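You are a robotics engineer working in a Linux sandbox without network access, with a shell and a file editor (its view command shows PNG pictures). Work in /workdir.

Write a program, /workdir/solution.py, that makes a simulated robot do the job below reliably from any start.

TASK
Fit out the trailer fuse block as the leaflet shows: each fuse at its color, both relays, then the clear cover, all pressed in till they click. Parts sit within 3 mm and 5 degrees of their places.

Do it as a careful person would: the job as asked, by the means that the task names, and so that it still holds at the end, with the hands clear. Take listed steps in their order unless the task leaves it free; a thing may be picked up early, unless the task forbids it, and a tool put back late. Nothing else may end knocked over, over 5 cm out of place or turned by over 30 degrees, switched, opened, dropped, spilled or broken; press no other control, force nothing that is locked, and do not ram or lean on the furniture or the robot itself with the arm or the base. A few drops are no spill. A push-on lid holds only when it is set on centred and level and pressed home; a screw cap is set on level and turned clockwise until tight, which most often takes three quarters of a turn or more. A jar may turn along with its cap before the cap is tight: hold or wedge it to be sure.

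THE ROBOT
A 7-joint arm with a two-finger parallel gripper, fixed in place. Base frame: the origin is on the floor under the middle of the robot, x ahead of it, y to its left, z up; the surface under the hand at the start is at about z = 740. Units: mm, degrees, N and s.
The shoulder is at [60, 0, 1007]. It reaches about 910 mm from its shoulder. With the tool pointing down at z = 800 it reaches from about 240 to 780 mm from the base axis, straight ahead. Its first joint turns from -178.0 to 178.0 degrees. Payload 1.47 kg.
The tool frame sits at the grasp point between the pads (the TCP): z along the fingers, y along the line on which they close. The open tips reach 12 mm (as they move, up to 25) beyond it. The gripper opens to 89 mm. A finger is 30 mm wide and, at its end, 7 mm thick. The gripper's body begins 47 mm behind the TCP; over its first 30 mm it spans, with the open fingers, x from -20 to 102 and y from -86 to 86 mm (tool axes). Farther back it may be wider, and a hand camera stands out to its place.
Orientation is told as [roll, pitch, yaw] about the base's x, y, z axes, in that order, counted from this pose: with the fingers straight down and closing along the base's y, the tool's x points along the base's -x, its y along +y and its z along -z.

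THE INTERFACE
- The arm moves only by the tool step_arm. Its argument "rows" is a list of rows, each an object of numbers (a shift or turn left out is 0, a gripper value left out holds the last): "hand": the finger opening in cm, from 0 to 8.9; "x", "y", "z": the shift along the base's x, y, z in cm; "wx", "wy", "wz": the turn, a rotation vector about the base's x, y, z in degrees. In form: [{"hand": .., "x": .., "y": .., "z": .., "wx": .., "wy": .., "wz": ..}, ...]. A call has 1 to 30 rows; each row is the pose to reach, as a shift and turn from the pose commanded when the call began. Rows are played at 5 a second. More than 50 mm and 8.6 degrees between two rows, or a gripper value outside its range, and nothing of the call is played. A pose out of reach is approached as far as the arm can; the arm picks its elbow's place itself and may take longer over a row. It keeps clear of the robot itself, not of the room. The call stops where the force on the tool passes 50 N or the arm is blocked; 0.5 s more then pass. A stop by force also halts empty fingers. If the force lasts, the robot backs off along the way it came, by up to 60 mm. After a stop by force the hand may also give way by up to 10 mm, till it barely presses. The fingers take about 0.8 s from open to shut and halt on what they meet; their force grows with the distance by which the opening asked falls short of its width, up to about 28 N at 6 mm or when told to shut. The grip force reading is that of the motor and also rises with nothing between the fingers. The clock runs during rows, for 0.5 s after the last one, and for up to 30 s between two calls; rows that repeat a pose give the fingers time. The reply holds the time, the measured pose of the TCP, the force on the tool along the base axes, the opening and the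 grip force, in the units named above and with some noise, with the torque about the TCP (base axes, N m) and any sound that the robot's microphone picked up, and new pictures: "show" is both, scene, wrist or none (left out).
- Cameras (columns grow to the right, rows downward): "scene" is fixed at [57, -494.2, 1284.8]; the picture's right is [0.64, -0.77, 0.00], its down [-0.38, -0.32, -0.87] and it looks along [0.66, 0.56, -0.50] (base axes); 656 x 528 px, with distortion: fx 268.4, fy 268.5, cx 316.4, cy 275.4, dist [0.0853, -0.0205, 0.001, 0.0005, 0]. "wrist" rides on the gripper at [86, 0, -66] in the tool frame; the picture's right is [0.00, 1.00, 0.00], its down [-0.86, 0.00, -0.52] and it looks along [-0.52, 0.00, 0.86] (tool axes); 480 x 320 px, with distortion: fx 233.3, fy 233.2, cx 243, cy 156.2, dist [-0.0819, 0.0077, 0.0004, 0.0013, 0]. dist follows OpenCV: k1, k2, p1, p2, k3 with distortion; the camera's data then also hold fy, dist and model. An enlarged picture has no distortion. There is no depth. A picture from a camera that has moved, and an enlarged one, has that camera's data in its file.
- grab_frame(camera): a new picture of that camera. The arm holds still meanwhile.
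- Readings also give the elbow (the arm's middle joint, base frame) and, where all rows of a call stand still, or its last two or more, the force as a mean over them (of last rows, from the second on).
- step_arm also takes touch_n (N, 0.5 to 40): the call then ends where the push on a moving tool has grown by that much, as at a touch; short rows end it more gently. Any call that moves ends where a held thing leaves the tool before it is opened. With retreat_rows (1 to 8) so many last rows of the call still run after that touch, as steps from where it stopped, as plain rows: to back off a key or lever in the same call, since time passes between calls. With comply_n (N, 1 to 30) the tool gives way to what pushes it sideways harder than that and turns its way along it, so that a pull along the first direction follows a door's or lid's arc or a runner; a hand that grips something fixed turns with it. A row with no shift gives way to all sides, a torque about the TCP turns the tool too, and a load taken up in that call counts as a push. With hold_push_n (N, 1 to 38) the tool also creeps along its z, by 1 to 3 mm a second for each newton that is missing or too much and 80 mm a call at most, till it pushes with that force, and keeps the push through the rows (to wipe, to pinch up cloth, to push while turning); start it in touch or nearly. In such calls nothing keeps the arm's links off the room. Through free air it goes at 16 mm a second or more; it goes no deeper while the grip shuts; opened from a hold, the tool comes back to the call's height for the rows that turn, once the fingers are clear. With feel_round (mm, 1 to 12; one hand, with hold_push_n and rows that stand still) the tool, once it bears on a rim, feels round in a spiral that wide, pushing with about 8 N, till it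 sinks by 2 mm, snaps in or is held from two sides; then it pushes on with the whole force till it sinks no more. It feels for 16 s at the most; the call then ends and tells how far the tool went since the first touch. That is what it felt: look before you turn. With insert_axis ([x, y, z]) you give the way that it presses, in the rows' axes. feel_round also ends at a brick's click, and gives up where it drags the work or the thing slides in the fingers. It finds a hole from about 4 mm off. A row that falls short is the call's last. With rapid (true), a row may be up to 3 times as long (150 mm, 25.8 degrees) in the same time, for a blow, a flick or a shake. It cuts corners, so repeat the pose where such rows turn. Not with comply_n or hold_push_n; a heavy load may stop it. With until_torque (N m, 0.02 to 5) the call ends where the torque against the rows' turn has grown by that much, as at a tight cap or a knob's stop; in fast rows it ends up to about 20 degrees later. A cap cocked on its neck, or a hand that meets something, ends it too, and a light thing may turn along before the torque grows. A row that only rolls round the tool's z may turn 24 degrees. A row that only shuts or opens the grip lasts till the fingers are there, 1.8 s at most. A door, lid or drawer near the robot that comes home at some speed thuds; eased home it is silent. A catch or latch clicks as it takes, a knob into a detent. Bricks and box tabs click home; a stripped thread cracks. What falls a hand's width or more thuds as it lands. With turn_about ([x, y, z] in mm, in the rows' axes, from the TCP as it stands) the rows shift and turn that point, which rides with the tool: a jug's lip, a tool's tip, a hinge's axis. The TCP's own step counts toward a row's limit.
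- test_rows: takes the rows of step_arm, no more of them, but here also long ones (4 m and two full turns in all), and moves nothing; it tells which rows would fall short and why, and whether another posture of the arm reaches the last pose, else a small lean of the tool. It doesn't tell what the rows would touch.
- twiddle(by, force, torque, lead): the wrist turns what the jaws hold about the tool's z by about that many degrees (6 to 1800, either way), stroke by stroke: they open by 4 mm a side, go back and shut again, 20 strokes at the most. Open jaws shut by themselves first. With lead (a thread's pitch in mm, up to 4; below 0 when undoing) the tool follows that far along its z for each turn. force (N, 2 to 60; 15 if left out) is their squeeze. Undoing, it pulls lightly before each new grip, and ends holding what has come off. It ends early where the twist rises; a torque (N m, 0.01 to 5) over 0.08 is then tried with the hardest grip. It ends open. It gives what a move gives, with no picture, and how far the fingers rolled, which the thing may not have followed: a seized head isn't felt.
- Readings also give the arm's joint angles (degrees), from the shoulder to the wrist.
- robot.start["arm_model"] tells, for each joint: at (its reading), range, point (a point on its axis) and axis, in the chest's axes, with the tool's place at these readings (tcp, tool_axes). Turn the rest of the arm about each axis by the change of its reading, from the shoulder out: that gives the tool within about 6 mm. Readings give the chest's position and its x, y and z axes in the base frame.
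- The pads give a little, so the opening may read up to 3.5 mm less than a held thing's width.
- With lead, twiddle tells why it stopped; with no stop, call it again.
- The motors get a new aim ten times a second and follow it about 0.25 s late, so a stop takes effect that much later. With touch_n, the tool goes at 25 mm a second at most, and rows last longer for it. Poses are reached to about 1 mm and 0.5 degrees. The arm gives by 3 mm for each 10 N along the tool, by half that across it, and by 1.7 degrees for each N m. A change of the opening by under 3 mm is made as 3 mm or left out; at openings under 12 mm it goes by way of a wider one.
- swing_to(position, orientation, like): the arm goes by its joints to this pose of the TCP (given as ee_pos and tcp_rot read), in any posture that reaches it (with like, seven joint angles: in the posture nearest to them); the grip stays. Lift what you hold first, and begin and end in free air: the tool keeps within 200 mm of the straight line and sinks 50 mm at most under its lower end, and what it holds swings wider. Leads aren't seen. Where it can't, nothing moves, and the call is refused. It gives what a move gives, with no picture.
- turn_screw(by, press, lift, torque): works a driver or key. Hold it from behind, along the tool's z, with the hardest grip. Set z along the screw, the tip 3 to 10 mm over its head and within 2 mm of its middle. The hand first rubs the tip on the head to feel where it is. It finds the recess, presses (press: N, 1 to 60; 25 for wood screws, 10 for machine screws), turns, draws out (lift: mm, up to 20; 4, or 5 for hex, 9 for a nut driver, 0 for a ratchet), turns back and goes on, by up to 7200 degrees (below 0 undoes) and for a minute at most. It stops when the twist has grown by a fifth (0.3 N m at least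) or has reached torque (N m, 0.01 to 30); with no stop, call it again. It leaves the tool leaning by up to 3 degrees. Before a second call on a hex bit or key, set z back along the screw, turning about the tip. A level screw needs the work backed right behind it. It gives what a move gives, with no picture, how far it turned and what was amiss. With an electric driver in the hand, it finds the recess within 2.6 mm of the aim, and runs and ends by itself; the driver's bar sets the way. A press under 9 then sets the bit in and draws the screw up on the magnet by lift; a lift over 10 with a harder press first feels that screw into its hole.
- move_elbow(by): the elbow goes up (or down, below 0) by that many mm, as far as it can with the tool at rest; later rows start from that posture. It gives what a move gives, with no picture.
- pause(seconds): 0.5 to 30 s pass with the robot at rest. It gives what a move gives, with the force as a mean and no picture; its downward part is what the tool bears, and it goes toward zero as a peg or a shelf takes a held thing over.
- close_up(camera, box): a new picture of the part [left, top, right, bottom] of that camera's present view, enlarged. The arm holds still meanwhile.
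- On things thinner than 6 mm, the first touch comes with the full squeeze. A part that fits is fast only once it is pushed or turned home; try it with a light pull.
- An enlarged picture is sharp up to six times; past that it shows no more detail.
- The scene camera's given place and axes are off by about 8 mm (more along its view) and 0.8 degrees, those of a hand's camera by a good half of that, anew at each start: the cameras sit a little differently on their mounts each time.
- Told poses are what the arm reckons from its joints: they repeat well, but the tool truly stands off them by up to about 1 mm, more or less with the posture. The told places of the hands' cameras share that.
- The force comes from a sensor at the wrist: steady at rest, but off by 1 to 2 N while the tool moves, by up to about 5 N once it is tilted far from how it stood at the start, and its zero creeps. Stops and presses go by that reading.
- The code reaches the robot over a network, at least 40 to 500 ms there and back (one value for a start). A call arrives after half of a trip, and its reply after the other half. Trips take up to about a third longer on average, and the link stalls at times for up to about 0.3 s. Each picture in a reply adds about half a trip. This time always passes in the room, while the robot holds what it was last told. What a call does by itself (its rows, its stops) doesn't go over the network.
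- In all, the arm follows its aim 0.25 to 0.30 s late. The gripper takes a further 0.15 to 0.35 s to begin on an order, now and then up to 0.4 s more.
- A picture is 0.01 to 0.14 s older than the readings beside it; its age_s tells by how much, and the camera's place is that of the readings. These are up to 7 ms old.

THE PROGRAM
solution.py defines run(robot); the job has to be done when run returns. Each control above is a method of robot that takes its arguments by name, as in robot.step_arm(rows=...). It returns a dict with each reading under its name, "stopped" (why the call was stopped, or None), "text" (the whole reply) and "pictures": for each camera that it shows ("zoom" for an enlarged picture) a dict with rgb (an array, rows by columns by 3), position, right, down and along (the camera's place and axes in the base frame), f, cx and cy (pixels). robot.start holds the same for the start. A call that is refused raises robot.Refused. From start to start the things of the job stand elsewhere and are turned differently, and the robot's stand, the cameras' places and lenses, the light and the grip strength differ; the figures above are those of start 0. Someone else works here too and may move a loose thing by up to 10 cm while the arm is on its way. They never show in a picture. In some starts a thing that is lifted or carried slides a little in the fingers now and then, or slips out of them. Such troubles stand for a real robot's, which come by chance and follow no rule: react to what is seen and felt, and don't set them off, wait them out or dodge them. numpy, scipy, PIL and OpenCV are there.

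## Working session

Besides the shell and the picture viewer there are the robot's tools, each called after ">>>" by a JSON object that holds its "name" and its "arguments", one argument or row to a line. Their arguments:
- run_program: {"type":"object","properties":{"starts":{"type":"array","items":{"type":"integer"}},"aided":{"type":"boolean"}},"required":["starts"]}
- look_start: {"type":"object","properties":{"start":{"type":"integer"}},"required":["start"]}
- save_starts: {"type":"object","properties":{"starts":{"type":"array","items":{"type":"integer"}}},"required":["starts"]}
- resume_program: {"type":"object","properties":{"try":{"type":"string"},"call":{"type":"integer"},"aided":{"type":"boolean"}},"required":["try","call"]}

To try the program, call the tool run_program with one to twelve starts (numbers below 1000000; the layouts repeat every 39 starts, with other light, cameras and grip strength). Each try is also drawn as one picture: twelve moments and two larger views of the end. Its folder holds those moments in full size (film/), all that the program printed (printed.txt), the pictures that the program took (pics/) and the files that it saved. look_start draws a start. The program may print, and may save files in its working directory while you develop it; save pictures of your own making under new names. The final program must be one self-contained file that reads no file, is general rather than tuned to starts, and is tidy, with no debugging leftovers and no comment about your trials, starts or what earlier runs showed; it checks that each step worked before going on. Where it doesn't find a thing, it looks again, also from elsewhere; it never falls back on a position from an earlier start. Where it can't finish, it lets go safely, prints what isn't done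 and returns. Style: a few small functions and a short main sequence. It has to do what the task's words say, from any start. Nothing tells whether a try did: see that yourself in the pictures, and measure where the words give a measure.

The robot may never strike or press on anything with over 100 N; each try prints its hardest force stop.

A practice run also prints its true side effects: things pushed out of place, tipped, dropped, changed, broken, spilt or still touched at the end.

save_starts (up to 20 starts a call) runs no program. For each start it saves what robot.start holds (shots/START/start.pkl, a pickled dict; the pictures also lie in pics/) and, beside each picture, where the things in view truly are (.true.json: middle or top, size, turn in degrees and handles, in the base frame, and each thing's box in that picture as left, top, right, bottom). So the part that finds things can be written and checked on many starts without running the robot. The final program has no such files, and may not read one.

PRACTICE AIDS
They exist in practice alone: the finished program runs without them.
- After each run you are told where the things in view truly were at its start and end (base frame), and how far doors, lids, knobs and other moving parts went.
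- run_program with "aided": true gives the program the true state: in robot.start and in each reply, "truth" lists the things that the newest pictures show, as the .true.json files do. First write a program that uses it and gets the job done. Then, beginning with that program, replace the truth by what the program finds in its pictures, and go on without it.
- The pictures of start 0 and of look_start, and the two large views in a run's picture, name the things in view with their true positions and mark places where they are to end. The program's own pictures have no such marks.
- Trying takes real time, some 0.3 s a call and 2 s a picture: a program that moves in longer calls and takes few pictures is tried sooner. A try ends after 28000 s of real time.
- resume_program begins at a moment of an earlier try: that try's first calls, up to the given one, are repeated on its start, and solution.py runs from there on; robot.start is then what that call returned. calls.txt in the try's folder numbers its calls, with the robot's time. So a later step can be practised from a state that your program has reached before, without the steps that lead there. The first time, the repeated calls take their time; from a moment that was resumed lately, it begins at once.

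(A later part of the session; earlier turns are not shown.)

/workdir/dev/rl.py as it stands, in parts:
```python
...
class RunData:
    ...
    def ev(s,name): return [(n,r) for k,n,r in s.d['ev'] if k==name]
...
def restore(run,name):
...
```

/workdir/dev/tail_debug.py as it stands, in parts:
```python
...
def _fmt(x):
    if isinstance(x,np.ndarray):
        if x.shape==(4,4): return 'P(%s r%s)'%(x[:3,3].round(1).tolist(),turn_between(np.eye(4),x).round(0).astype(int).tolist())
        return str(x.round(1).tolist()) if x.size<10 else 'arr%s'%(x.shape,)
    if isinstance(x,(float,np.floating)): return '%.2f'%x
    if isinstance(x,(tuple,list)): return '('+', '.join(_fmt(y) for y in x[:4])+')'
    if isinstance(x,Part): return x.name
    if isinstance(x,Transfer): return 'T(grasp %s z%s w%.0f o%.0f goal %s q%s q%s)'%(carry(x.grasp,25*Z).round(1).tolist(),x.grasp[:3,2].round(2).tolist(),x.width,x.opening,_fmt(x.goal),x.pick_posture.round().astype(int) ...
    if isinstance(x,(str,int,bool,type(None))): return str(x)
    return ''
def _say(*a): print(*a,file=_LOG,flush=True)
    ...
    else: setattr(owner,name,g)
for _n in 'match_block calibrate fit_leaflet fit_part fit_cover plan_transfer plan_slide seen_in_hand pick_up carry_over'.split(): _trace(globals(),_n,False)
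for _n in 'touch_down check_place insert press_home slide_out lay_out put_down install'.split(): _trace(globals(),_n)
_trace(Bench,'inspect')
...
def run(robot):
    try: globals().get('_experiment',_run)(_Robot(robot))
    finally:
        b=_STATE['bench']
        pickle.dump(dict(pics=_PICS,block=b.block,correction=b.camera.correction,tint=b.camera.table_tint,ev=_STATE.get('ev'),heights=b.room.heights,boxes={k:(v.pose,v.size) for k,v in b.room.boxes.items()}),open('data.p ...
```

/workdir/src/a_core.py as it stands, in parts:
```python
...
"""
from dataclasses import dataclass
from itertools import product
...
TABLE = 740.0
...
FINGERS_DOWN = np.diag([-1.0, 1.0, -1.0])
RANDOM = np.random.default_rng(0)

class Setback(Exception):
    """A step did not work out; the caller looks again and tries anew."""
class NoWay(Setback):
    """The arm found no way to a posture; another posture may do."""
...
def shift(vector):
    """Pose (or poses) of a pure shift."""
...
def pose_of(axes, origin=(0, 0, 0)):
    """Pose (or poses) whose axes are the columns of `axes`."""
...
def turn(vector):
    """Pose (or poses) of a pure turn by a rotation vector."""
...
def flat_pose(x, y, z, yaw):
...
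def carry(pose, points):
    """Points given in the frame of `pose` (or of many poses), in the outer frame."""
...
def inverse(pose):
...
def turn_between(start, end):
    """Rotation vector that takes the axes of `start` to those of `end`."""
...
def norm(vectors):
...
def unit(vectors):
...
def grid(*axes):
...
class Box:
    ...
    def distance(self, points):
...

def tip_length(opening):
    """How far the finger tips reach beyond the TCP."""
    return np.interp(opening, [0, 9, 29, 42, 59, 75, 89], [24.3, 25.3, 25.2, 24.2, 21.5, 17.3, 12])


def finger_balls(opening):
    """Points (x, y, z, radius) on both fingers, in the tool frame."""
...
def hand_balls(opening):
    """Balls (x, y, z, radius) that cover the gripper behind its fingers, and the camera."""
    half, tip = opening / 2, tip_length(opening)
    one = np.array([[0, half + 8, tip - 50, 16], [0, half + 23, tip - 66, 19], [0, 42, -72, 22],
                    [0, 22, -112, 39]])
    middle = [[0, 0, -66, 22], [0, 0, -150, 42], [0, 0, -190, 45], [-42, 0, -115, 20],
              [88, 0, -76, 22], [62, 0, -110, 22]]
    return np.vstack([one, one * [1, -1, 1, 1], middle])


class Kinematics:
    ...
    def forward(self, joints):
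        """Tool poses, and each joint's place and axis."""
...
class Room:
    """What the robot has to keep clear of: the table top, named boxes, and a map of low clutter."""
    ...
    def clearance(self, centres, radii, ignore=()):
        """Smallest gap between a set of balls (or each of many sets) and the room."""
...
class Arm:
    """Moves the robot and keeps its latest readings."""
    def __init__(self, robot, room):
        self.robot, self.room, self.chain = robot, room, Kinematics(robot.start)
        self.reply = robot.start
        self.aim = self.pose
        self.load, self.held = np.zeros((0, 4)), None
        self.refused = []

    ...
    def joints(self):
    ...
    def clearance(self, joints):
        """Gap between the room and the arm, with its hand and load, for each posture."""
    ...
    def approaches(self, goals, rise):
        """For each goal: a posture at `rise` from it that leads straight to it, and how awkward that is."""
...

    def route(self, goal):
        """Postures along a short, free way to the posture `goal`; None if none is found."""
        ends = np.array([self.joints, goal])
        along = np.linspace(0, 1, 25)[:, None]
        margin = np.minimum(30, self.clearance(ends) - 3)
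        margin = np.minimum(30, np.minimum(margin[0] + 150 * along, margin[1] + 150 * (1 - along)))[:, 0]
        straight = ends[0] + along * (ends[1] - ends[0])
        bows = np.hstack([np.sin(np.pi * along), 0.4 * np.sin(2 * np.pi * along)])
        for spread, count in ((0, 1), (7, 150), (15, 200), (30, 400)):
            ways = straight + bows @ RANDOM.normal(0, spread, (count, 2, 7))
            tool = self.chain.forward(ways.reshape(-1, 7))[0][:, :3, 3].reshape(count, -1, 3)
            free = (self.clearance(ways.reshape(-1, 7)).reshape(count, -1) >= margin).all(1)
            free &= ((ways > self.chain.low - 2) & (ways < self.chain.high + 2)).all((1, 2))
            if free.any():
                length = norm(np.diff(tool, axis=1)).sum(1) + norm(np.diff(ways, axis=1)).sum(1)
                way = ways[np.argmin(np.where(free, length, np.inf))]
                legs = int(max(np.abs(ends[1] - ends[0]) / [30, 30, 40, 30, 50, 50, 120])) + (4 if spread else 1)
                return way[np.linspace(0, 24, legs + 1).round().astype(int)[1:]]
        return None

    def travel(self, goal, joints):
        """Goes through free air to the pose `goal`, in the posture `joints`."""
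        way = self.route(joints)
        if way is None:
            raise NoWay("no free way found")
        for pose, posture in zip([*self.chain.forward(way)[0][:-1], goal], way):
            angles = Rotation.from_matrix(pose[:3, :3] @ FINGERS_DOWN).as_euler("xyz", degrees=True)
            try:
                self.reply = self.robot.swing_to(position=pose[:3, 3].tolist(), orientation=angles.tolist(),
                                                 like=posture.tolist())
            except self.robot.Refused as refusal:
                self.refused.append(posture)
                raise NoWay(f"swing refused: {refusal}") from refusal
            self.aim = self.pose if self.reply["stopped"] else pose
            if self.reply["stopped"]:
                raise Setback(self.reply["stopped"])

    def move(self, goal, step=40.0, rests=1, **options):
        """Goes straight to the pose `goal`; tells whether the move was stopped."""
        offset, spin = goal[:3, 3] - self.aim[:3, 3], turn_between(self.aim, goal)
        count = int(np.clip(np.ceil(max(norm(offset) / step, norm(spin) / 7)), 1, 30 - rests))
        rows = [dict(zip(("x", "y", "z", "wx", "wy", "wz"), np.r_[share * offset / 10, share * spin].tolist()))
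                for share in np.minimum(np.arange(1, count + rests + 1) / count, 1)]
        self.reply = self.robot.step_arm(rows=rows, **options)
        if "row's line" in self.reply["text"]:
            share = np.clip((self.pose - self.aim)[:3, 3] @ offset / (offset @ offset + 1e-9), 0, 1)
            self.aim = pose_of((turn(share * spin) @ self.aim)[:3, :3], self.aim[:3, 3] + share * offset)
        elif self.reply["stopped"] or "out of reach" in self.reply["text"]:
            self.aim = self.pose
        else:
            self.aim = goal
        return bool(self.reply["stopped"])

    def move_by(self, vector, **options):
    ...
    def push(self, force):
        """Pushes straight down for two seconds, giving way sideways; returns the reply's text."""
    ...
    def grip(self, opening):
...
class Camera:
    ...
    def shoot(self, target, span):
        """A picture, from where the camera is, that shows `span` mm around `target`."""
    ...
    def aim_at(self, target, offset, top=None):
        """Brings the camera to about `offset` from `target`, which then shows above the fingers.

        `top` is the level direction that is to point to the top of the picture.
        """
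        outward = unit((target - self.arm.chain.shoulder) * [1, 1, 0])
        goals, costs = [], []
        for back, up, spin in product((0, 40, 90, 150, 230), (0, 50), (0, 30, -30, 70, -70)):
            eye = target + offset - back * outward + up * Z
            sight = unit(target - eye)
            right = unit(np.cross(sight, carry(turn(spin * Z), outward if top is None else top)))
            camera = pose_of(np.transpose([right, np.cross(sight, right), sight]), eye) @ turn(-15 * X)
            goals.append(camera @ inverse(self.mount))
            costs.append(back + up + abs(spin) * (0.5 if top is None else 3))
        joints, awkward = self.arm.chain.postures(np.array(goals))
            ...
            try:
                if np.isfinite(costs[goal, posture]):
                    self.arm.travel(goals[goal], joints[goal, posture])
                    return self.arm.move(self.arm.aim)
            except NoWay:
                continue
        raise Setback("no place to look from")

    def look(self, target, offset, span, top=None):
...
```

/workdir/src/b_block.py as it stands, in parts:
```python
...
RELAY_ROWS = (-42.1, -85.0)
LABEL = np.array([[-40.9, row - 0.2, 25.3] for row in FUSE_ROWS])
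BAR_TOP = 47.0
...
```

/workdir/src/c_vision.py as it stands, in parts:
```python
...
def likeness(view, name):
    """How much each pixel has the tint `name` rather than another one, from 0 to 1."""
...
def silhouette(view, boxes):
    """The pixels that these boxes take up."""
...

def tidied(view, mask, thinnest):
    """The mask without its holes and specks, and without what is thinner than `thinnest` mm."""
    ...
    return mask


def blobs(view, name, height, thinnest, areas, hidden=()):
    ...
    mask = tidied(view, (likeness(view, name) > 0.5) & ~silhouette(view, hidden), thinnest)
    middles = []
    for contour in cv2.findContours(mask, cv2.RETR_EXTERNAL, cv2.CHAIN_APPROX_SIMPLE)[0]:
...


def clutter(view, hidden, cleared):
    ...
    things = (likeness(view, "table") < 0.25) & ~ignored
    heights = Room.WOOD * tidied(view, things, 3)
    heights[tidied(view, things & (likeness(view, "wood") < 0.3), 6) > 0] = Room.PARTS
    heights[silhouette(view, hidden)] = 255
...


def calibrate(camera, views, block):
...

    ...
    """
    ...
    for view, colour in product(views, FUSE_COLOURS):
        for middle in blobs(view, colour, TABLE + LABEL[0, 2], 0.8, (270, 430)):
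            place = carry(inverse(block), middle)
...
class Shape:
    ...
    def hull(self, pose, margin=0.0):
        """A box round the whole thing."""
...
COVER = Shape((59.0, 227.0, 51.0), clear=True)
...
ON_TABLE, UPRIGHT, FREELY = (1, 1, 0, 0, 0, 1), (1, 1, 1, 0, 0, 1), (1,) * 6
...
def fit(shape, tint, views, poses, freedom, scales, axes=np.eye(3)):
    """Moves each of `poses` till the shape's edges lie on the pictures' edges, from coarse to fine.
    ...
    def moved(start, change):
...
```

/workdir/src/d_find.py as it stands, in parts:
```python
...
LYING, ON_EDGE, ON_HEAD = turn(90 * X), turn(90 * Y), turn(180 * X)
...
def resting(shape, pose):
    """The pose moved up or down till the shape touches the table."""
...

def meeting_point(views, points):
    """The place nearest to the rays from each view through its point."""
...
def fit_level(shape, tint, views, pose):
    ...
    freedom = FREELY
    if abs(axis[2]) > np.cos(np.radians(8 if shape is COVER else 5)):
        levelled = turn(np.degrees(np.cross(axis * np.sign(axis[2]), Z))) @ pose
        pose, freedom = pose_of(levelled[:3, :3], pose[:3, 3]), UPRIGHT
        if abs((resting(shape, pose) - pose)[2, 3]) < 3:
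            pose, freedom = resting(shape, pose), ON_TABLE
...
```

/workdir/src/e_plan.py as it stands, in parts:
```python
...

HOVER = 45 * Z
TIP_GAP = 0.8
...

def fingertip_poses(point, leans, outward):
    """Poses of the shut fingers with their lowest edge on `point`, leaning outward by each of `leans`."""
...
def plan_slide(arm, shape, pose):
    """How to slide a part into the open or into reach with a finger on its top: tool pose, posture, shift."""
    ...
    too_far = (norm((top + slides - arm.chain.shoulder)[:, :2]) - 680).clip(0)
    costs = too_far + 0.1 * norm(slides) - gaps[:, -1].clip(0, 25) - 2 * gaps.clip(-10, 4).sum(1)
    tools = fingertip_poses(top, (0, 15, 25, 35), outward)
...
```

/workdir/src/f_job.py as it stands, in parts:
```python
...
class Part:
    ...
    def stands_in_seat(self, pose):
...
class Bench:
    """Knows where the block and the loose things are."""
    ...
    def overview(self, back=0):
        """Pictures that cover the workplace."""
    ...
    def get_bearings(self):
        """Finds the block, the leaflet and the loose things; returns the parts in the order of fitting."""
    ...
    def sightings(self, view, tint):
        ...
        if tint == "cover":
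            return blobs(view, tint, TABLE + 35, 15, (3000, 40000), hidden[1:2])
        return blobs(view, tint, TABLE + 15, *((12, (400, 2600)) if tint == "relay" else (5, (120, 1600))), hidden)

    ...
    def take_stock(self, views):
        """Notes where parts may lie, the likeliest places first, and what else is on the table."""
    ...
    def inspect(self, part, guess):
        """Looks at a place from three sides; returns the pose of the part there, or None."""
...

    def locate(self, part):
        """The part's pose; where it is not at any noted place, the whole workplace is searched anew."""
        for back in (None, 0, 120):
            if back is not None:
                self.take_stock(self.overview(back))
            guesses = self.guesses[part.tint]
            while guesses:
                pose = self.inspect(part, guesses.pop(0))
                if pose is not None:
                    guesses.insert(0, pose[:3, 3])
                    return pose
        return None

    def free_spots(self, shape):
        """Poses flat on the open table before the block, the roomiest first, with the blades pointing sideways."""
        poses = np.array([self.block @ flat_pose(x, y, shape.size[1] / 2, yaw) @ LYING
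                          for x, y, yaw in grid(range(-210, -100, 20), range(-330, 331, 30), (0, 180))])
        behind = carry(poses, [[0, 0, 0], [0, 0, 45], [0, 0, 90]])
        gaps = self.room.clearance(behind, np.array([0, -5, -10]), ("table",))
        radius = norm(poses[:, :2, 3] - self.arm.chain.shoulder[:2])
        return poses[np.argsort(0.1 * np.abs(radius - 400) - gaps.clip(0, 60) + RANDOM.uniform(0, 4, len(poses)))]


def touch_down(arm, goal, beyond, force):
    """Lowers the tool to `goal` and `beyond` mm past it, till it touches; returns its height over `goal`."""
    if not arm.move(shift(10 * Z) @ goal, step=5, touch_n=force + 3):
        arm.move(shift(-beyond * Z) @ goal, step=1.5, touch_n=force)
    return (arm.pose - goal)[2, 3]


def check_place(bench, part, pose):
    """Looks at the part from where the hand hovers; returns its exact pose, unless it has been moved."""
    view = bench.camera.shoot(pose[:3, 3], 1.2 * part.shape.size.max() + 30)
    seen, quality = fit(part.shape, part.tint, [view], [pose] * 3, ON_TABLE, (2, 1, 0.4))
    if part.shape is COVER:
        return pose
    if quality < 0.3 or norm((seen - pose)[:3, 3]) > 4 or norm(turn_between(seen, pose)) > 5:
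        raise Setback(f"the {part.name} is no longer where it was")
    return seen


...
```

```bash
cd /workdir && cp -r src /tmp/src_016 && python - <<'EOF'
import re
def sub(path, old, new, count=1):
    s=open(path).read(); assert s.count(old)>=1, (path, old[:60]); open(path,'w').write(s.replace(old,new) if count==0 else s.replace(old,new,count))
def between(path, start, end, new):
    s=open(path).read(); a=s.index(start); b=s.index(end,a) if end else len(s); open(path,'w').write(s[:a]+new+s[b:])
A='src/a_core.py'
sub(A,'''        self.load, self.held = np.zeros((0, 4)), None
        self.refused = []''','''        self.load, self.refused = NO_LOAD, []''')
sub(A,'RANDOM = np','NO_LOAD = np.zeros((0, 4))\nRANDOM = np')
between(A,'    def route(self, goal):','    def move(self, goal','''    def route(self, goal):
        """Postures along a short, free way to the posture `goal`; None if none is found."""
        ends, along = np.array([self.joints, goal]), np.linspace(0, 1, 25)[:, None]
        first, last = np.maximum(self.clearance(ends), -100) - 3
        margin = np.minimum(30, np.minimum(first + 150 * along, last + 150 * (1 - along)))[:, 0]
        straight = ends[0] + along * (ends[1] - ends[0])
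        bows = np.hstack([np.sin(np.pi * along), 0.4 * np.sin(2 * np.pi * along)])
        bend, shortest, way = np.zeros((2, 7)), np.inf, None
        for spread in (0, 8, 16, 12, 8, 6, 25, 16, 12, 8, 5):
            bends = bend + RANDOM.normal(0, spread, (100 if spread else 1, 2, 7))
            ways = straight + bows @ bends
            tool = self.chain.forward(ways.reshape(-1, 7))[0][:, :3, 3].reshape(len(ways), -1, 3)
            faults = (margin - self.clearance(ways.reshape(-1, 7)).reshape(len(ways), -1)).clip(0, 300).sum(1)
            faults += np.maximum(self.chain.low - 2 - ways, ways - self.chain.high - 2).clip(0).sum((1, 2))
            lengths = norm(np.diff(tool, axis=1)).sum(1) + norm(np.diff(ways, axis=1)).sum(1)
            bend = bends[np.argsort(lengths + 5 * faults)[:4]].mean(0)
            lengths[faults > 0] = np.inf
            if lengths.min() < shortest:
                shortest, way = lengths.min(), ways[lengths.argmin()]
            if way is not None and spread in (0, 6, 5):
                legs = int(max(np.abs(ends[1] - ends[0]) / [30, 30, 40, 30, 50, 50, 120])) + (4 if spread else 1)
                return way[np.linspace(0, 24, legs + 1).round().astype(int)[1:]]
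        return None

    def swing(self, pose, posture):
        """Goes by the joints to a pose near by; tells whether the robot accepted that."""
        angles = Rotation.from_matrix(pose[:3, :3] @ FINGERS_DOWN).as_euler("xyz", degrees=True)
        try:
            self.reply = self.robot.swing_to(position=pose[:3, 3].tolist(), orientation=angles.tolist(),
                                             like=posture.tolist())
        except self.robot.Refused:
            self.refused.append(posture)
            return False
        self.aim = self.pose if self.reply["stopped"] else pose
        if self.reply["stopped"]:
            raise Setback(self.reply["stopped"])
        return True

    def travel(self, goal, joints):
        """Goes through free air to the pose `goal`, in the posture `joints`."""
        for _ in range(3):
            way = self.route(joints)
            if way is not None and all(map(self.swing, [*self.chain.forward(way)[0][:-1], goal], way)):
                return
        raise NoWay("no free way found")

''')
C='src/c_vision.py'
between(C,'def tidied(','    middles = []','''def tidied(view, mask, gap, thinnest):
    """The mask with gaps of up to `gap` mm filled, and without what is thinner than `thinnest` mm."""
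    mask = mask.astype(np.uint8)
    for operation, width in ((cv2.MORPH_CLOSE, gap), (cv2.MORPH_OPEN, thinnest)):
        side = int(width * view.focal / (view.pose[2, 3] - TABLE)) | 1
        mask = cv2.morphologyEx(mask, operation, cv2.getStructuringElement(cv2.MORPH_ELLIPSE, (side, side)))
    return mask


def blobs(view, name, height, widths, areas, hidden=()):
    """Middles of the patches of a tint whose area lies within `areas`, laid onto the level at `height`."""
    mask = tidied(view, (likeness(view, name) > 0.5) & ~silhouette(view, hidden), *widths)
''')
sub(C,'tidied(view, things, 3)','tidied(view, things, 1.5, 3)')
sub(C,'< 0.3), 6) > 0]','< 0.3), 3, 6) > 0]')
sub(C,'LABEL[0, 2], 0.8, (270','LABEL[0, 2], (0.4, 0.8), (270')
sub('src/b_block.py','[-40.9, row - 0.2, 25.3]','[-40.8, row - 0.2, 24.9]')
D='src/d_find.py'
sub(D,'np.radians(8 if shape is COVER else 5)','np.radians(9)')
sub(D,'[2, 3]) < 3:','[2, 3]) < 4.5:')
sub(D,'''        if abs((resting(shape, pose) - pose)[2, 3]) < 4.5:''','''        if lies_on_table(shape, pose, 4.5):''')
sub(D,'def meeting_point','''def lies_on_table(shape, pose, tolerance):
    return abs((resting(shape, pose) - pose)[2, 3]) < tolerance


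def meeting_point''')
E='src/e_plan.py'
between(E,'HOVER = 45','def fingertip_poses','''HOVER = 55 * Z
TIP_GAP = 0.8
WRIST, WRIST_REACH = -247 * Z, 722


@dataclass
class Transfer:
    """A way to take a part and set it down: the tool's pose in the part's frame, and where the part ends."""
    grasp: np.ndarray
    widths: tuple
    opening: float
    goal: np.ndarray
    pick_posture: np.ndarray
    place_posture: np.ndarray


def up_across(axis):
    """The steepest upward direction that is square to `axis`."""
    return unit(Z - axis * axis[..., 2:])


def grasps_across(shape, pose, axis, roll):
    """Tool poses, in the part's frame, that close along one of its axes or `roll` degrees off it."""
    level = np.cross(pose[:3, axis], up_across(pose[:3, axis]))
    closing = carry(turn(roll * level), pose[:3, axis])
    up = up_across(closing)
    sideways = (0, 25, -25, 50, -50) if shape is COVER else (0, 6, -6, 12, -12)
    lean, sign, side, lift = grid(np.radians(np.arange(-66, 67, 4)), (1, -1), sideways, (0, 5, 10, 15)).T[..., None]
    along, across = level * np.sin(lean) - up * np.cos(lean), sign * closing
    tips = pose[:3, 3] + 8 * along + side * level + lift * up
    tools = pose_of(np.stack([np.cross(across, along), across, along], -1), tips - tip_length(shape.size[axis]) * along)
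    return inverse(pose) @ tools


def kept_above(grasps, pose, floor, width, opening):
    """The grasps, shifted on the part at `pose` so that the finger tips stay above `floor`."""
    tools = pose @ grasps
    lowest = carry(tools, grid((-15, 15), (-opening / 2 - 7, opening / 2 + 7), [tip_length(width)]))[..., 2].min(1)
    up = up_across(tools[:, :3, 1])
    return inverse(pose) @ shift(up * np.maximum(floor - lowest, 0)[:, None] / up[:, 2:]) @ tools


def pad_area(shape, grasps, axis):
    """How much of the part's side lies under the finger that has the poorer hold."""
    counts = [2 if k == axis else 31 if side > 100 else 11 for k, side in enumerate(shape.size)]
    points = grid(*(np.linspace(-0.47, 0.47, count) for count in counts)) * shape.size
    x, _, z = np.moveaxis(carry(inverse(grasps), points), -1, 0)
    tip = tip_length(shape.size[axis])
    under = (np.abs(x) < 15) & (z < tip) & (z > tip - 35)
    shares = [under[:, side * points[:, axis] > 0].mean(1) for side in (1, -1)]
    return np.min(shares, 0) * shape.size.prod() / shape.size[axis]


def hand_gaps(room, tools, opening, touching=("table",)):
    """Gaps round the fingers, which may come close to `touching`, and round the rest of the hand."""
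    fingers, hand = finger_balls(opening), hand_balls(opening)
    return (room.clearance(carry(tools, fingers[:, :3]), 0, touching),
            room.clearance(carry(tools, hand[:, :3]), hand[:, 3]))


def transfer_options(arm, shape, pose, goal, floor, rolls):
    """Grasps that are free both at `pose` and at `goal`, as (cost, grasp, widths, opening, goal)."""
    for axis, spare, roll in product((0,) if shape is COVER else (0, 1), (12, 6), rolls):
        if abs(pose[2, axis]) > 0.6 or abs(goal[2, axis]) > 0.6:
            continue
        width, widest = shape.size[axis], shape.size[axis] + 0.65 * abs(roll)
        opening, grasps = widest + spare, grasps_across(shape, pose, axis, roll)
        grasps = grasps[(goal @ grasps)[:, 2, 2] < -0.35]
        for frame, level in ((pose, TABLE + TIP_GAP), (goal, floor)):
            grasps = kept_above(grasps, frame, level, width, opening)
        area = pad_area(shape, grasps, axis)
        usable = area > (220 if shape is COVER else 42)
        usable &= norm(carry(pose @ grasps, WRIST) - arm.chain.shoulder) < WRIST_REACH
        usable &= (shape.hull(np.eye(4)).distance(carry(grasps, BODY[:, :3])) - BODY[:, 3]).min(1) > 8
        grasps, area = grasps[usable], area[usable]
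        fingers, hand = np.min([hand_gaps(arm.room, pose @ grasps, opening),
                                *(hand_gaps(arm.room, goal @ grasps, gap, ("table", "bar")) for gap in (width, opening))], 0)
        lean = np.degrees(np.arccos(-np.array([(frame @ grasps)[:, 2, 2] for frame in (pose, goal)]).clip(-1, 1)))
        off_middle = norm(carry(grasps, 15 * Z))
        costs = (6000 / area + 6 * (6 - fingers).clip(0) + 3 * (10 - hand).clip(0) + 0.3 * lean.sum(0)
                 + 0.5 * off_middle + 3 * (12 - spare))
        for index in np.flatnonzero((fingers > 1) & (hand > 3)):
            yield costs[index], grasps[index], (width - 4, widest + 2.5), opening, goal


def plan_transfer(arm, shape, pose, goals, floor, rolls=(0,)):
    """The best way to bring a part from `pose` to one of `goals`, or None."""
    options = sorted((option for goal in goals for option in transfer_options(arm, shape, pose, goal, floor, rolls)),
                     key=lambda option: option[0])
    for first in range(0, min(len(options), 600), 100):
        batch = options[first:first + 100]
        picks, pick_costs = arm.approaches(np.array([pose @ option[1] for option in batch]), HOVER)
        places, place_costs = arm.approaches(np.array([option[4] @ option[1] for option in batch]), HOVER)
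        costs = np.array([option[0] for option in batch]) + 0.4 * (pick_costs + place_costs) + 0.08 * norm(picks - places)
        best = costs.argmin()
        if np.isfinite(costs[best]):
            return Transfer(*batch[best][1:], picks[best], places[best])
    return None


''')
sub(E,'- 2 * gaps.clip(-10, 4).sum(1)','- 8 * gaps.clip(-10, 4).sum(1)')
sub(A,'''    middle = [[0, 0, -66, 22], [0, 0, -150, 42], [0, 0, -190, 45], [-42, 0, -115, 20],
              [88, 0, -76, 22], [62, 0, -110, 22]]
    return np.vstack([one, one * [1, -1, 1, 1], middle])''','''    return np.vstack([one, one * [1, -1, 1, 1], BODY])''')
sub(A,'def tip_length','''BODY = np.array([[0, 0, -66, 22], [0, 0, -150, 42], [0, 0, -190, 45], [-42, 0, -115, 20],
                 [88, 0, -76, 22], [62, 0, -110, 22]])


def tip_length''')

F='src/f_job.py'
sub(F,'TABLE + 35, 15, (3000','TABLE + 35, (7.5, 15), (3000')
sub(F,'''        return blobs(view, tint, TABLE + 15, *((12, (400, 2600)) if tint == "relay" else (5, (120, 1600))), hidden)''',
'''        widths, areas = ((6, 12), (400, 2600)) if tint == "relay" else ((10, 5), (120, 1600))
        return blobs(view, tint, TABLE + 15, widths, areas, hidden)''')
between(F,'    def locate(',None,'''    def locate(self, part):
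        """The part's pose; where it is not at any noted place, the whole workplace is searched anew."""
        for back in (None, 0, 120):
            if back is not None:
                self.take_stock(self.overview(back))
            guesses = self.guesses[part.tint]
            while guesses:
                with suppress(NoWay):
                    pose = self.inspect(part, guesses.pop(0))
                    if pose is not None:
                        guesses.insert(0, pose[:3, 3])
                        return pose
        return None

    def free_spots(self, shape):
        """Poses on the open table before the block, the roomiest first: the cover upright, other parts lying."""
        stance, probes = (np.eye(4), shape.points) if shape is COVER else (LYING, grid([0], [0], (0, 45, 90)))
        poses = np.array([resting(shape, self.block @ flat_pose(x, y, 0, yaw) @ stance)
                          for x, y, yaw in grid(range(-210, -100, 20), range(-330, 331, 30), (0, 180))])
        gaps = self.room.clearance(carry(poses, probes), 0, ("table",))
        radius = norm(poses[:, :2, 3] - self.arm.chain.shoulder[:2])
        return poses[np.argsort(0.1 * np.abs(radius - 400) - gaps.clip(0, 60) + RANDOM.uniform(0, 4, len(poses)))]


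def height_over(arm, goal):
    return (arm.pose - goal)[2, 3]


def touch_down(arm, goal, beyond, force):
    """Lowers the tool to `goal` and `beyond` mm past it, till it touches; returns its height over `goal`."""
    if not arm.move(shift(10 * Z) @ goal, step=5, touch_n=force + 3):
        arm.move(shift(-beyond * Z) @ goal, step=1.5, touch_n=force)
    return height_over(arm, goal)


def check_place(bench, part, pose):
    """Looks at a fuse or relay from where the hand hovers; returns its exact pose, unless it has been moved."""
    view = bench.camera.shoot(pose[:3, 3], 65)
    seen, quality = fit(part.shape, part.tint, [view], [pose] * 3, ON_TABLE, (2, 1, 0.4))
    if quality < 0.3 or norm((seen - pose)[:3, 3]) > 7 or norm(turn_between(seen, pose)) > 8:
        raise Setback("it is no longer where it was")
    return seen if lies_on_table(part.shape, pose, 0.1) else pose


def check_grip(arm, plan):
    if not plan.widths[0] < arm.opening < plan.widths[1]:
        raise Setback(f"the fingers stand {arm.opening:.0f} mm apart")


def pick_up(bench, part, pose, plan):
    """Grips the part; returns its pose in the tool's frame."""
    arm = bench.arm
    arm.travel(shift(HOVER) @ pose @ plan.grasp, plan.pick_posture)
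    arm.grip(plan.opening)
    if part.shape is not COVER:
        pose = check_place(bench, part, pose)
    goal = pose @ plan.grasp
    arm.move(shift(HOVER) @ goal)
    tip_height = carry(goal, finger_balls(plan.opening)[:, :3])[:, 2].min() - TABLE
    to_table = tip_height < 2.5
    height = touch_down(arm, goal, tip_height + 3 if to_table else 0, 3)
    if height > (2.5 if to_table else 4):
        raise Setback("the fingers met something beside it")
    if to_table:
        pose = shift((height + tip_height) * Z) @ pose
        arm.move_by(tip_height * Z)
    arm.grip(0)
    check_grip(arm, plan)
    held = inverse(arm.pose) @ pose
    held[1, 3] = 0
    return held


def lay(arm, plan, goal):
    """Lowers the held part onto the table."""
    if touch_down(arm, goal, 10, 3) > 12:
        raise Setback("something lies in its way")


def insert(arm, plan, goal):
    """Works the held part into its socket till it stands, trying a little to each side where it does not go in."""
    along_pads = np.cross(Z, goal[:3, 1])
    for offset in (0, 3, -3, 6, -6):
        aim = shift(offset * along_pads) @ goal
        arm.move(shift(height_over(arm, goal) * Z) @ aim)
        touched = touch_down(arm, aim, 0, 4)
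        if touched < 12:
            for force in (10, 16, 1.5):
                arm.push(force)
        check_grip(arm, plan)
        height = height_over(arm, goal)
        if height < np.clip(touched - 2.5, 2, 7):
            return
        arm.move_by(max(5, 18 - height) * Z)
    raise Setback("it does not go in")


def put_down(bench, part, pose, held):
    """Sets the held part down at a free spot of the table, the same way up as at `pose`."""
    arm, shape = bench.arm, part.shape
    arm.move_by(max(0, TABLE + 130 - arm.pose[2, 3]) * Z, step=10)
    for spot in bench.free_spots(shape)[:12]:
        poses = np.array([resting(shape, pose_of((turn(yaw * Z) @ pose)[:3, :3], spot[:3, 3])) for yaw in range(0, 360, 20)])
        tools = poses @ inverse(held)
        postures, costs = arm.approaches(tools, HOVER)
        gaps = np.min([*hand_gaps(bench.room, tools, arm.opening + 12),
                       bench.room.clearance(carry(poses, shape.points), 8, ("table",))], 0)
        costs = np.where(gaps > 3, costs, np.inf)
        with suppress(NoWay):
            if np.isfinite(costs.min()):
                arm.travel(shift(HOVER) @ tools[costs.argmin()], postures[costs.argmin()])
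                return touch_down(arm, tools[costs.argmin()], 10, 3)
    return arm.move_by(-140 * Z, step=5, touch_n=4)


def transfer(bench, part, pose, plan, set_down):
    """Takes the part, carries it to its goal and lets go of it there; after a setback it goes back on the table."""
    arm, size = bench.arm, part.shape.size
    held = pick_up(bench, part, pose, plan)
    arm.load = np.c_[carry(held, np.linspace(-0.4, 0.4, 5)[:, None] * size * Y), [0.75 * size[0]] * 5]
    try:
        if arm.move_by(HOVER, step=5, touch_n=30):
            raise Setback(arm.reply["stopped"])
        arm.travel(shift(HOVER) @ plan.goal @ inverse(held), plan.place_posture)
        check_grip(arm, plan)
        set_down(arm, plan, plan.goal @ inverse(held))
    except Setback:
        arm.grip(0)
        if arm.opening > 5:
            put_down(bench, part, pose, held)
        raise
    finally:
        arm.load = NO_LOAD
        bench.guesses[part.tint][0] = np.r_[(arm.pose @ held)[:2, 3], TABLE + 25]
    arm.grip(plan.opening)
    arm.move_by(HOVER, step=15)


def press_home(bench, part):
    """Presses the part in with the shut fingers till it clicks, then feels how deep it sits."""
    arm = bench.arm
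    top = part.seat @ shift((part.shape.size[2] / 2 + tip_length(0)) * Z)
    tools = np.array([top @ turn(yaw * Z) @ pose_of(FINGERS_DOWN) for yaw in (0, 180)])
    postures, costs = arm.approaches(tools, HOVER)
    costs += 10 * (15 - hand_gaps(bench.room, tools, 0)[1]).clip(0)
    goal = tools[costs.argmin()]
    arm.grip(0)
    arm.travel(shift(HOVER) @ goal, postures[costs.argmin()])
    height, clicked = touch_down(arm, goal, 3, 3), False
    if -2.5 < height < 13:
        clicked = any("heard" in arm.push(force) for force in (16, 22, 28, 34, 38, 38))
        arm.move_by(10 * Z)
        height = touch_down(arm, goal, 3, 3)
    arm.move_by(HOVER)
    if abs(height) > (2.4 if clicked else 1.6):
        raise Setback("it did not click home")


def slide_out(bench, part, pose):
    """Slides a part that the fingers cannot get round into the open."""
    arm, plan = bench.arm, plan_slide(bench.arm, part.shape, pose)
    if plan is None:
        raise Setback("it is out of reach")
    tool, posture, slide = plan
    arm.grip(0)
    arm.travel(shift(HOVER) @ tool, posture)
    if abs(touch_down(arm, tool, 6, 3)) < 5:
        arm.move_by(slide, step=5, hold_push_n=5, insert_axis=[0, 0, -1])
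        bench.guesses[part.tint][0] = pose[:3, 3] + slide
    arm.move_by(HOVER)


def plan_insertion(bench, part, pose):
    return plan_transfer(bench.arm, part.shape, pose, part.goals(), TABLE + BAR_TOP + 1.5)


def lay_out(bench, part, pose):
    """Lays a part where it can be taken the right way for its socket; tells whether there was a way to."""
    shape = part.shape
    rolls = (0, 12, -12, 24, -24) if shape is COVER else (0,)
    for spot in bench.free_spots(shape)[:4]:
        goals = [resting(shape, spot @ turn(spin * Z)) for spin in range(0, 360, 180 if abs(pose[2, 0]) < 0.6 else 90)]
        plan = plan_transfer(bench.arm, shape, pose, goals, TABLE + 2, rolls)
        if plan and plan_insertion(bench, part, plan.goal):
            transfer(bench, part, pose, plan, lay)
            return True
    return False


def let_go(arm):
    """Opens the fingers a little, unless they are shut and empty, and lifts the hand clear."""
    if arm.opening > 3:
        arm.grip(min(arm.opening + 10, 89))
    arm.move_by(max(0, TABLE + 160 - arm.pose[2, 3]) * Z, step=15)


def install(bench, part):
    """Brings one part into its socket and presses it home; tells whether that succeeded."""
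    for _ in range(10):
        try:
            pose = bench.locate(part)
            if pose is None:
                return False
            if not part.stands_in_seat(pose):
                plan = plan_insertion(bench, part, pose)
                if plan is None:
                    if not lay_out(bench, part, pose):
                        slide_out(bench, part, pose)
                    continue
                transfer(bench, part, pose, plan, insert)
            press_home(bench, part)
        except Setback as setback:
            print(f"{part.name}: {setback}")
            let_go(bench.arm)
        else:
            bench.note_fitted(part)
            return True
    return False


def run(robot):
    bench = Bench(Arm(robot, Room()))
    parts = bench.get_bearings()
    while parts and install(bench, parts[0]):
        parts = parts[1:]
    let_go(bench.arm)
    print("Not done: " + ", ".join(part.name for part in parts) if parts else "The fuse block is fitted out.")
''')
sub(F,'    def free_spots(','''    def note_fitted(self, part):
        self.guesses[part.tint].pop(0)
        self.room.boxes[part.name] = Box(part.seat, part.shape.size)
        self.fitted.append(part.name)

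    def free_spots(''')
sub(A,'from dataclasses','from contextlib import suppress\nfrom dataclasses')
sub(A,'''            try:
                if np.isfinite(costs[goal, posture]):
                    self.arm.travel(goals[goal], joints[goal, posture])
                    return self.arm.move(self.arm.aim)
            except NoWay:
                continue
        raise Setback("no place to look from")''','''            with suppress(NoWay):
                if np.isfinite(costs[goal, posture]):
                    self.arm.travel(goals[goal], joints[goal, posture])
                    return self.arm.move(self.arm.aim)
        raise NoWay("no place to look from")''')
T='dev/tail_debug.py'
sub(T,"x.width,x.opening","x.widths[0]+4,x.opening")
sub(T,"plan_slide seen_in_hand pick_up carry_over'","plan_slide pick_up'")
sub(T,"insert press_home","insert lay press_home")
sub(T,"    finally:\n","""    finally:
        if 'truth' in robot.start and not globals().get('_experiment'):
            b=_STATE['bench']
            try:
                b.camera.look(b.block[:3,3]+40*Z,330*Z,500); th=_PICS[-1][2]; th=th['things'] if isinstance(th,dict) else th
                _say('END',' '.join('%s:%s,t%s'%(t['name'][:6].strip(),carry(inverse(b.block),t['centre']).round().astype(int).tolist(),t['tilt']) for t in th if norm((t['centre']-b.block[:3,3])[:2])<115))
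            except Setback: pass
""")
EOF
dev/build.sh dev/tail_debug.py && cd dev && python t_route.py | tail -1 && cat > t_cov2.py <<'EOF'
from rl import *
for run in ('016_start6','016_start5','016_start1','016_start4'):
    b,parts=restore(run,'cover'); R=RunData(run); P=R.ev('fit_cover')[0][1][0]; b.room.boxes.pop('cover',None); part=parts[-1]
    t=time.time(); p=plan_insertion(b,part,P)
    f=lambda p: p and (carry(p.grasp,20*Z).round(),p.grasp[:3,2].round(2),p.grasp[:3,0].round(2),p.widths,p.opening,carry(inverse(b.block),p.goal[:3,3]).round(),p.pick_posture.round(),p.place_posture.round())
    print(run,'direct',f(p),round(time.time()-t,1))
    if p is None:
        import lib; lib.transfer=lambda b,part,pose,plan,how: print('  lay',f(plan))
        print(lay_out(b,part,P),round(time.time()-t,1))
EOF
python t_cov2.py
```

```text
1332 solution.py
[True, True, True, True, True] 2.1359872817993164
016_start6 direct None 0.1
  lay (array([-1., -2.,  2.]), array([ 0.39, -0.24, -0.89]), array([-0.1 , -0.97,  0.22]), (np.float64(55.0), np.float64(77.1)), np.float64(86.6), array([-210.,  150.,   26.]), array([15., 67.,  0., 43., -5., 42., 72.]), array([ 43.,  21.,   2., 110.,  14.,  73., -94.]))
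True 3.3
016_start5 direct None 0.1
  lay (array([1., 1., 3.]), array([-0.4 ,  0.1 , -0.91]), array([-0.04, -0.99, -0.1 ]), (np.float64(55.0), np.float64(77.1)), np.float64(86.6), array([-170., -150.,   26.]), array([-24.,  61.,   0.,  53.,  -8.,  42., -85.]), array([-24.,  17.,  -1., 116.,  -4.,  72.,  68.]))
True 3.4
016_start1 direct (array([-0.,  4., 10.]), array([ 0.  ,  0.67, -0.74]), array([-0.  ,  0.74,  0.67]), (np.float64(55.0), np.float64(61.5)), np.float64(71.0), array([ 0., -0., 52.]), array([-36.,  63.,   7.,  51., -54.,  53.,  86.]), array([-14.,  22.,   2., 111., -57.,  53., 117.])) 0.7
016_start4 direct (array([ -0., -21.,   8.]), array([-0.  ,  0.67, -0.74]), array([ 0.  , -0.74, -0.67]), (np.float64(55.0), np.float64(61.5)), np.float64(71.0), array([ 0.,  0., 52.]), array([-31.,  69., -11.,  42., -35.,  58., -95.]), array([-12.,  14.,   2., 123., -58.,  52., -58.])) 0.6
```

>>> {"name": "run_program", "arguments": {
  "starts": [3,5,6,10,7,8],
  "aided": true
}}

```text
start 3: the program ran to its end; ended at 907 s after 661 calls; force stops 1, the hardest at 50 N; side effects: none; picture: runs/018_start3/film.png
truly, at the start (base frame, mm): red fuse middle [500.0, 321.0, 744.0], turned 176.0 degrees; yellow fuse middle [716.0, 263.0, 744.0], turned -79.0 degrees; green fuse middle [425.0, 64.0, 744.0], turned 134.0 degrees; orange fuse middle [514.0, 88.0, 744.0], turned 130.0 degrees; blue fuse middle [645.0, 114.0, 765.0], turned 85.0 degrees; relay middle [435.0, -220.0, 752.0], turned 130.0 degrees; relay middle [387.0, -365.0, 752.0], turned -26.0 degrees; fuse block cover middle [655.0, -448.0, 765.0], turned -83.0 degrees; purple fuse middle [608.0, 150.0, 765.0], turned -95.0 degrees; fuse holder middle [606.0, 133.0, 750.0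], turned -95.0 degrees
truly, at the end (base frame, mm): red fuse middle [500.0, 321.0, 744.0], turned 176.0 degrees; yellow fuse middle [716.0, 263.0, 744.0], turned -79.0 degrees; green fuse middle [581.0, -48.0, 786.0], turned 90.0 degrees; orange fuse middle [514.0, 88.0, 744.0], turned 130.0 degrees; blue fuse middle [432.0, -194.0, 765.0], turned -41.0 degrees; relay middle [504.0, -201.0, 752.0], turned 83.0 degrees; relay middle [387.0, -365.0, 752.0], turned -26.0 degrees; fuse block cover middle [655.0, -448.0, 765.0], turned -83.0 degrees; fuse holder middle [475.0, -165.0, 776.0], turned 139.0 degrees; purple fuse middle [466.0, 5.0, 744.0], turned 6.0 degrees; relay holder middle [555.0, -380.0, 750.0], turned -90.0 degrees; leaflet middle [838.0, -23.0, 873.0], turned -108.0 degrees
blue fuse: it does not go in
blue fuse: it does not go in
blue fuse: it does not go in
blue fuse: it does not go in
blue fuse: it does not go in
blue fuse: it does not go in
blue fuse: it does not go in
blue fuse: it does not go in
blue fuse: it does not go in
blue fuse: it does not go in
Not done: blue fuse, yellow fuse, red fuse, orange fuse, relay 1, relay 2, cover

start 5: the program ran to its end; ended at 1086 s after 649 calls; force stops 1, the hardest at 52 N; side effects: none; picture: runs/018_start5/film.png
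truly, at the start (base frame, mm): red fuse middle [421.0, 288.0, 744.0], turned 155.0 degrees; yellow fuse middle [770.0, 306.0, 744.0], turned -97.0 degrees; green fuse middle [520.0, 197.0, 744.0], turned 77.0 degrees; orange fuse middle [537.0, 118.0, 744.0], turned -11.0 degrees; blue fuse middle [646.0, 152.0, 744.0], turned 180.0 degrees; relay middle [647.0, -221.0, 752.0], turned -176.0 degrees; relay middle [541.0, -375.0, 752.0], turned -10.0 degrees; fuse block cover middle [787.0, -348.0, 765.0], turned 67.0 degrees; purple fuse middle [590.0, 268.0, 765.0], turned -90.0 degrees; fuse holder middle [590.0, 250.0, 750.0], turned -90.0 degrees
truly, at the end (base frame, mm): red fuse middle [580.0, -20.0, 785.0], turned -90.0 degrees; yellow fuse middle [580.0, 4.0, 785.0], turned -90.0 degrees; green fuse middle [580.0, 52.0, 785.0], turned -90.0 degrees; orange fuse middle [580.0, -44.0, 785.0], turned -90.0 degrees; blue fuse middle [580.0, 28.0, 785.0], turned -90.0 degrees; relay middle [580.0, -82.0, 789.0], turned -90.0 degrees; relay middle [580.0, -125.0, 789.0], turned -90.0 degrees; fuse block cover middle [580.0, -40.0, 790.0], turned -90.0 degrees; leaflet middle [786.0, 18.0, 873.0], turned -90.0 degrees; relay holder middle [555.0, -280.0, 750.0], turned -90.0 degrees; purple fuse middle [590.0, 268.0, 765.0], turned -90.0 degrees; fuse holder middle [590.0, 250.0, 750.0], turned -90.0 degrees
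The fuse block is fitted out.

start 6: the program ran to its end; ended at 397 s after 267 calls; force stops 0; side effects: none; picture: runs/018_start6/film.png
truly, at the start (base frame, mm): red fuse middle [270.0, 449.0, 744.0], turned 75.0 degrees; yellow fuse middle [184.0, 593.0, 744.0], turned -6.0 degrees; green fuse middle [301.0, 392.0, 744.0], turned -40.0 degrees; orange fuse middle [362.0, 330.0, 744.0], turned -115.0 degrees; blue fuse middle [372.0, 518.0, 744.0], turned -20.0 degrees; relay middle [568.0, 243.0, 752.0], turned -124.0 degrees; relay middle [533.0, 127.0, 752.0], turned 179.0 degrees; fuse block cover middle [865.0, 200.0, 765.0], turned -52.0 degrees
truly, at the end (base frame, mm): red fuse middle [270.0, 449.0, 744.0], turned 75.0 degrees; yellow fuse middle [184.0, 593.0, 744.0], turned -6.0 degrees; green fuse middle [392.0, 423.0, 744.0], turned -41.0 degrees; orange fuse middle [362.0, 330.0, 744.0], turned -115.0 degrees; blue fuse middle [372.0, 518.0, 744.0], turned -20.0 degrees; relay middle [568.0, 243.0, 752.0], turned -124.0 degrees; relay middle [533.0, 127.0, 752.0], turned 179.0 degrees; fuse block cover middle [865.0, 200.0, 765.0], turned -52.0 degrees; relay holder middle [732.0, 194.0, 750.0], turned -45.0 degrees; purple fuse middle [369.0, 606.0, 765.0], turned -45.0 degrees; fuse holder middle [382.0, 594.0, 750.0], turned -45.0 degrees; leaflet middle [824.0, 576.0, 873.0], turned -59.0 degrees
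Not done: green fuse, blue fuse, yellow fuse, red fuse, orange fuse, relay 1, relay 2, cover

start 10: the program ran to its end; ended at 906 s after 522 calls; force stops 4, the hardest at 60 N; side effects: none; picture: runs/018_start10/film.png
truly, at the start (base frame, mm): red fuse middle [429.0, 317.0, 744.0], turned 29.0 degrees; yellow fuse middle [514.0, 426.0, 744.0], turned -2.0 degrees; green fuse middle [440.0, 164.0, 744.0], turned 68.0 degrees; orange fuse middle [499.0, 186.0, 744.0], turned 165.0 degrees; blue fuse middle [662.0, 152.0, 744.0], turned 143.0 degrees; relay middle [627.0, -189.0, 757.0], turned -95.0 degrees; relay middle [597.0, -399.0, 752.0], turned 37.0 degrees; fuse block cover middle [687.0, -344.0, 765.0], turned -89.0 degrees; relay holder middle [555.0, -280.0, 750.0], turned -90.0 degrees
truly, at the end (base frame, mm): red fuse middle [580.0, -20.0, 785.0], turned -90.0 degrees; yellow fuse middle [580.0, 4.0, 785.0], turned -90.0 degrees; green fuse middle [580.0, 52.0, 785.0], turned 90.0 degrees; orange fuse middle [580.0, -44.0, 785.0], turned -90.0 degrees; blue fuse middle [580.0, 28.0, 786.0], turned -90.0 degrees; relay middle [580.0, -82.0, 789.0], turned -90.0 degrees; relay middle [580.0, -125.0, 789.0], turned 90.0 degrees; fuse block cover middle [580.0, -40.0, 790.0], turned -90.0 degrees; relay holder middle [555.0, -280.0, 750.0], turned -90.0 degrees; purple fuse middle [590.0, 268.0, 765.0], turned -90.0 degrees; fuse holder middle [590.0, 250.0, 750.0], turned -90.0 degrees; leaflet middle [882.0, 38.0, 873.0], turned -71.0 degrees
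The fuse block is fitted out.

start 7: the program crashed; ended at 85 s after 60 calls; force stops 0; side effects: none; picture: runs/018_start7/film.png
truly, at the start (base frame, mm): red fuse middle [755.0, 193.0, 744.0], turned 89.0 degrees; yellow fuse middle [655.0, 68.0, 744.0], turned -179.0 degrees; green fuse middle [540.0, 83.0, 765.0], turned -90.0 degrees; orange fuse middle [303.0, 21.0, 744.0], turned -74.0 degrees; blue fuse middle [476.0, -5.0, 744.0], turned -138.0 degrees; relay middle [623.0, -421.0, 752.0], turned -113.0 degrees; relay middle [449.0, -549.0, 752.0], turned 120.0 degrees; fuse block cover middle [691.0, -544.0, 765.0], turned 3.0 degrees; purple fuse middle [540.0, 118.0, 765.0], turned -90.0 degrees; fuse holder middle [540.0, 100.0, 750.0], turned -90.0 degrees
truly, at the end (base frame, mm): red fuse middle [755.0, 193.0, 744.0], turned 89.0 degrees; yellow fuse middle [655.0, 68.0, 744.0], turned -179.0 degrees; green fuse middle [540.0, 83.0, 765.0], turned -90.0 degrees; orange fuse middle [303.0, 21.0, 744.0], turned -74.0 degrees; blue fuse middle [476.0, -5.0, 744.0], turned -138.0 degrees; relay middle [623.0, -421.0, 752.0], turned -113.0 degrees; relay middle [449.0, -549.0, 752.0], turned 120.0 degrees; fuse block cover middle [691.0, -544.0, 765.0], turned 3.0 degrees; relay holder middle [505.0, -430.0, 750.0], turned -90.0 degrees; purple fuse middle [540.0, 118.0, 765.0], turned -90.0 degrees; fuse holder middle [540.0, 100.0, 750.0], turned -90.0 degrees; leaflet middle [835.0, -89.0, 873.0], turned -87.0 degrees
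Traceback (most recent call last):
  File "solution.py", line 1323, in run
    try: globals().get('_experiment',_run)(_Robot(robot))
         ~~~~~~~~~~~~~~~~~~~~~~~~~~~~~~~~~^^^^^^^^^^^^^^^
  File "solution.py", line 1252, in run
    parts = bench.get_bearings()
  File "solution.py", line 1319, in _gb2
    _STATE['parts']=_gb(s); return _STATE['parts']
                    ~~~^^^
  File "solution.py", line 952, in get_bearings
    colours = self.read_label()
  File "solution.py", line 940, in read_label
    self.camera.aim_at(label + axes @ Y * aside, axes @ offset, carry(turn(spin * Z), axes @ X))
    ~~~~~~~~~~~~~~~~~~^^^^^^^^^^^^^^^^^^^^^^^^^^^^^^^^^^^^^^^^^^^^^^^^^^^^^^^^^^^^^^^^^^^^^^^^^^
  File "solution.py", line 419, in aim_at
    raise NoWay("no place to look from")
<run_path>.NoWay: no place to look from

start 8: the program crashed; ended at 73 s after 58 calls; force stops 0; side effects: none; picture: runs/018_start8/film.png
truly, at the start (base frame, mm): red fuse middle [357.0, 89.0, 744.0], turned -78.0 degrees; yellow fuse middle [481.0, 113.0, 744.0], turned 43.0 degrees; green fuse middle [537.0, 52.0, 744.0], turned 78.0 degrees; orange fuse middle [542.0, -47.0, 750.0], turned 98.0 degrees; blue fuse middle [358.0, -45.0, 744.0], turned 152.0 degrees; relay middle [375.0, -349.0, 752.0], turned -35.0 degrees; relay middle [346.0, -416.0, 752.0], turned 34.0 degrees; fuse block cover middle [621.0, -509.0, 765.0], turned -79.0 degrees; relay holder middle [505.0, -430.0, 750.0], turned -90.0 degrees; leaflet middle [791.0, -310.0, 873.0], turned -91.0 degrees
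truly, at the end (base frame, mm): red fuse middle [357.0, 89.0, 744.0], turned -78.0 degrees; yellow fuse middle [481.0, 113.0, 744.0], turned 43.0 degrees; green fuse middle [537.0, 52.0, 744.0], turned 78.0 degrees; orange fuse middle [542.0, -47.0, 750.0], turned 98.0 degrees; blue fuse middle [358.0, -45.0, 744.0], turned 152.0 degrees; relay middle [375.0, -349.0, 752.0], turned -35.0 degrees; relay middle [346.0, -416.0, 752.0], turned 34.0 degrees; fuse block cover middle [621.0, -509.0, 765.0], turned -79.0 degrees; relay holder middle [505.0, -430.0, 750.0], turned -90.0 degrees; leaflet middle [791.0, -310.0, 873.0], turned -91.0 degrees; purple fuse middle [575.0, 134.0, 765.0], turned -78.0 degrees; fuse holder middle [579.0, 117.0, 750.0], turned -78.0 degrees
Traceback (most recent call last):
  File "solution.py", line 1323, in run
    try: globals().get('_experiment',_run)(_Robot(robot))
         ~~~~~~~~~~~~~~~~~~~~~~~~~~~~~~~~~^^^^^^^^^^^^^^^
  File "solution.py", line 1252, in run
    parts = bench.get_bearings()
  File "solution.py", line 1319, in _gb2
    _STATE['parts']=_gb(s); return _STATE['parts']
                    ~~~^^^
  File "solution.py", line 952, in get_bearings
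    colours = self.read_label()
  File "solution.py", line 940, in read_label
    self.camera.aim_at(label + axes @ Y * aside, axes @ offset, carry(turn(spin * Z), axes @ X))
    ~~~~~~~~~~~~~~~~~~^^^^^^^^^^^^^^^^^^^^^^^^^^^^^^^^^^^^^^^^^^^^^^^^^^^^^^^^^^^^^^^^^^^^^^^^^^
  File "solution.py", line 419, in aim_at
    raise NoWay("no place to look from")
<run_path>.NoWay: no place to look from
```

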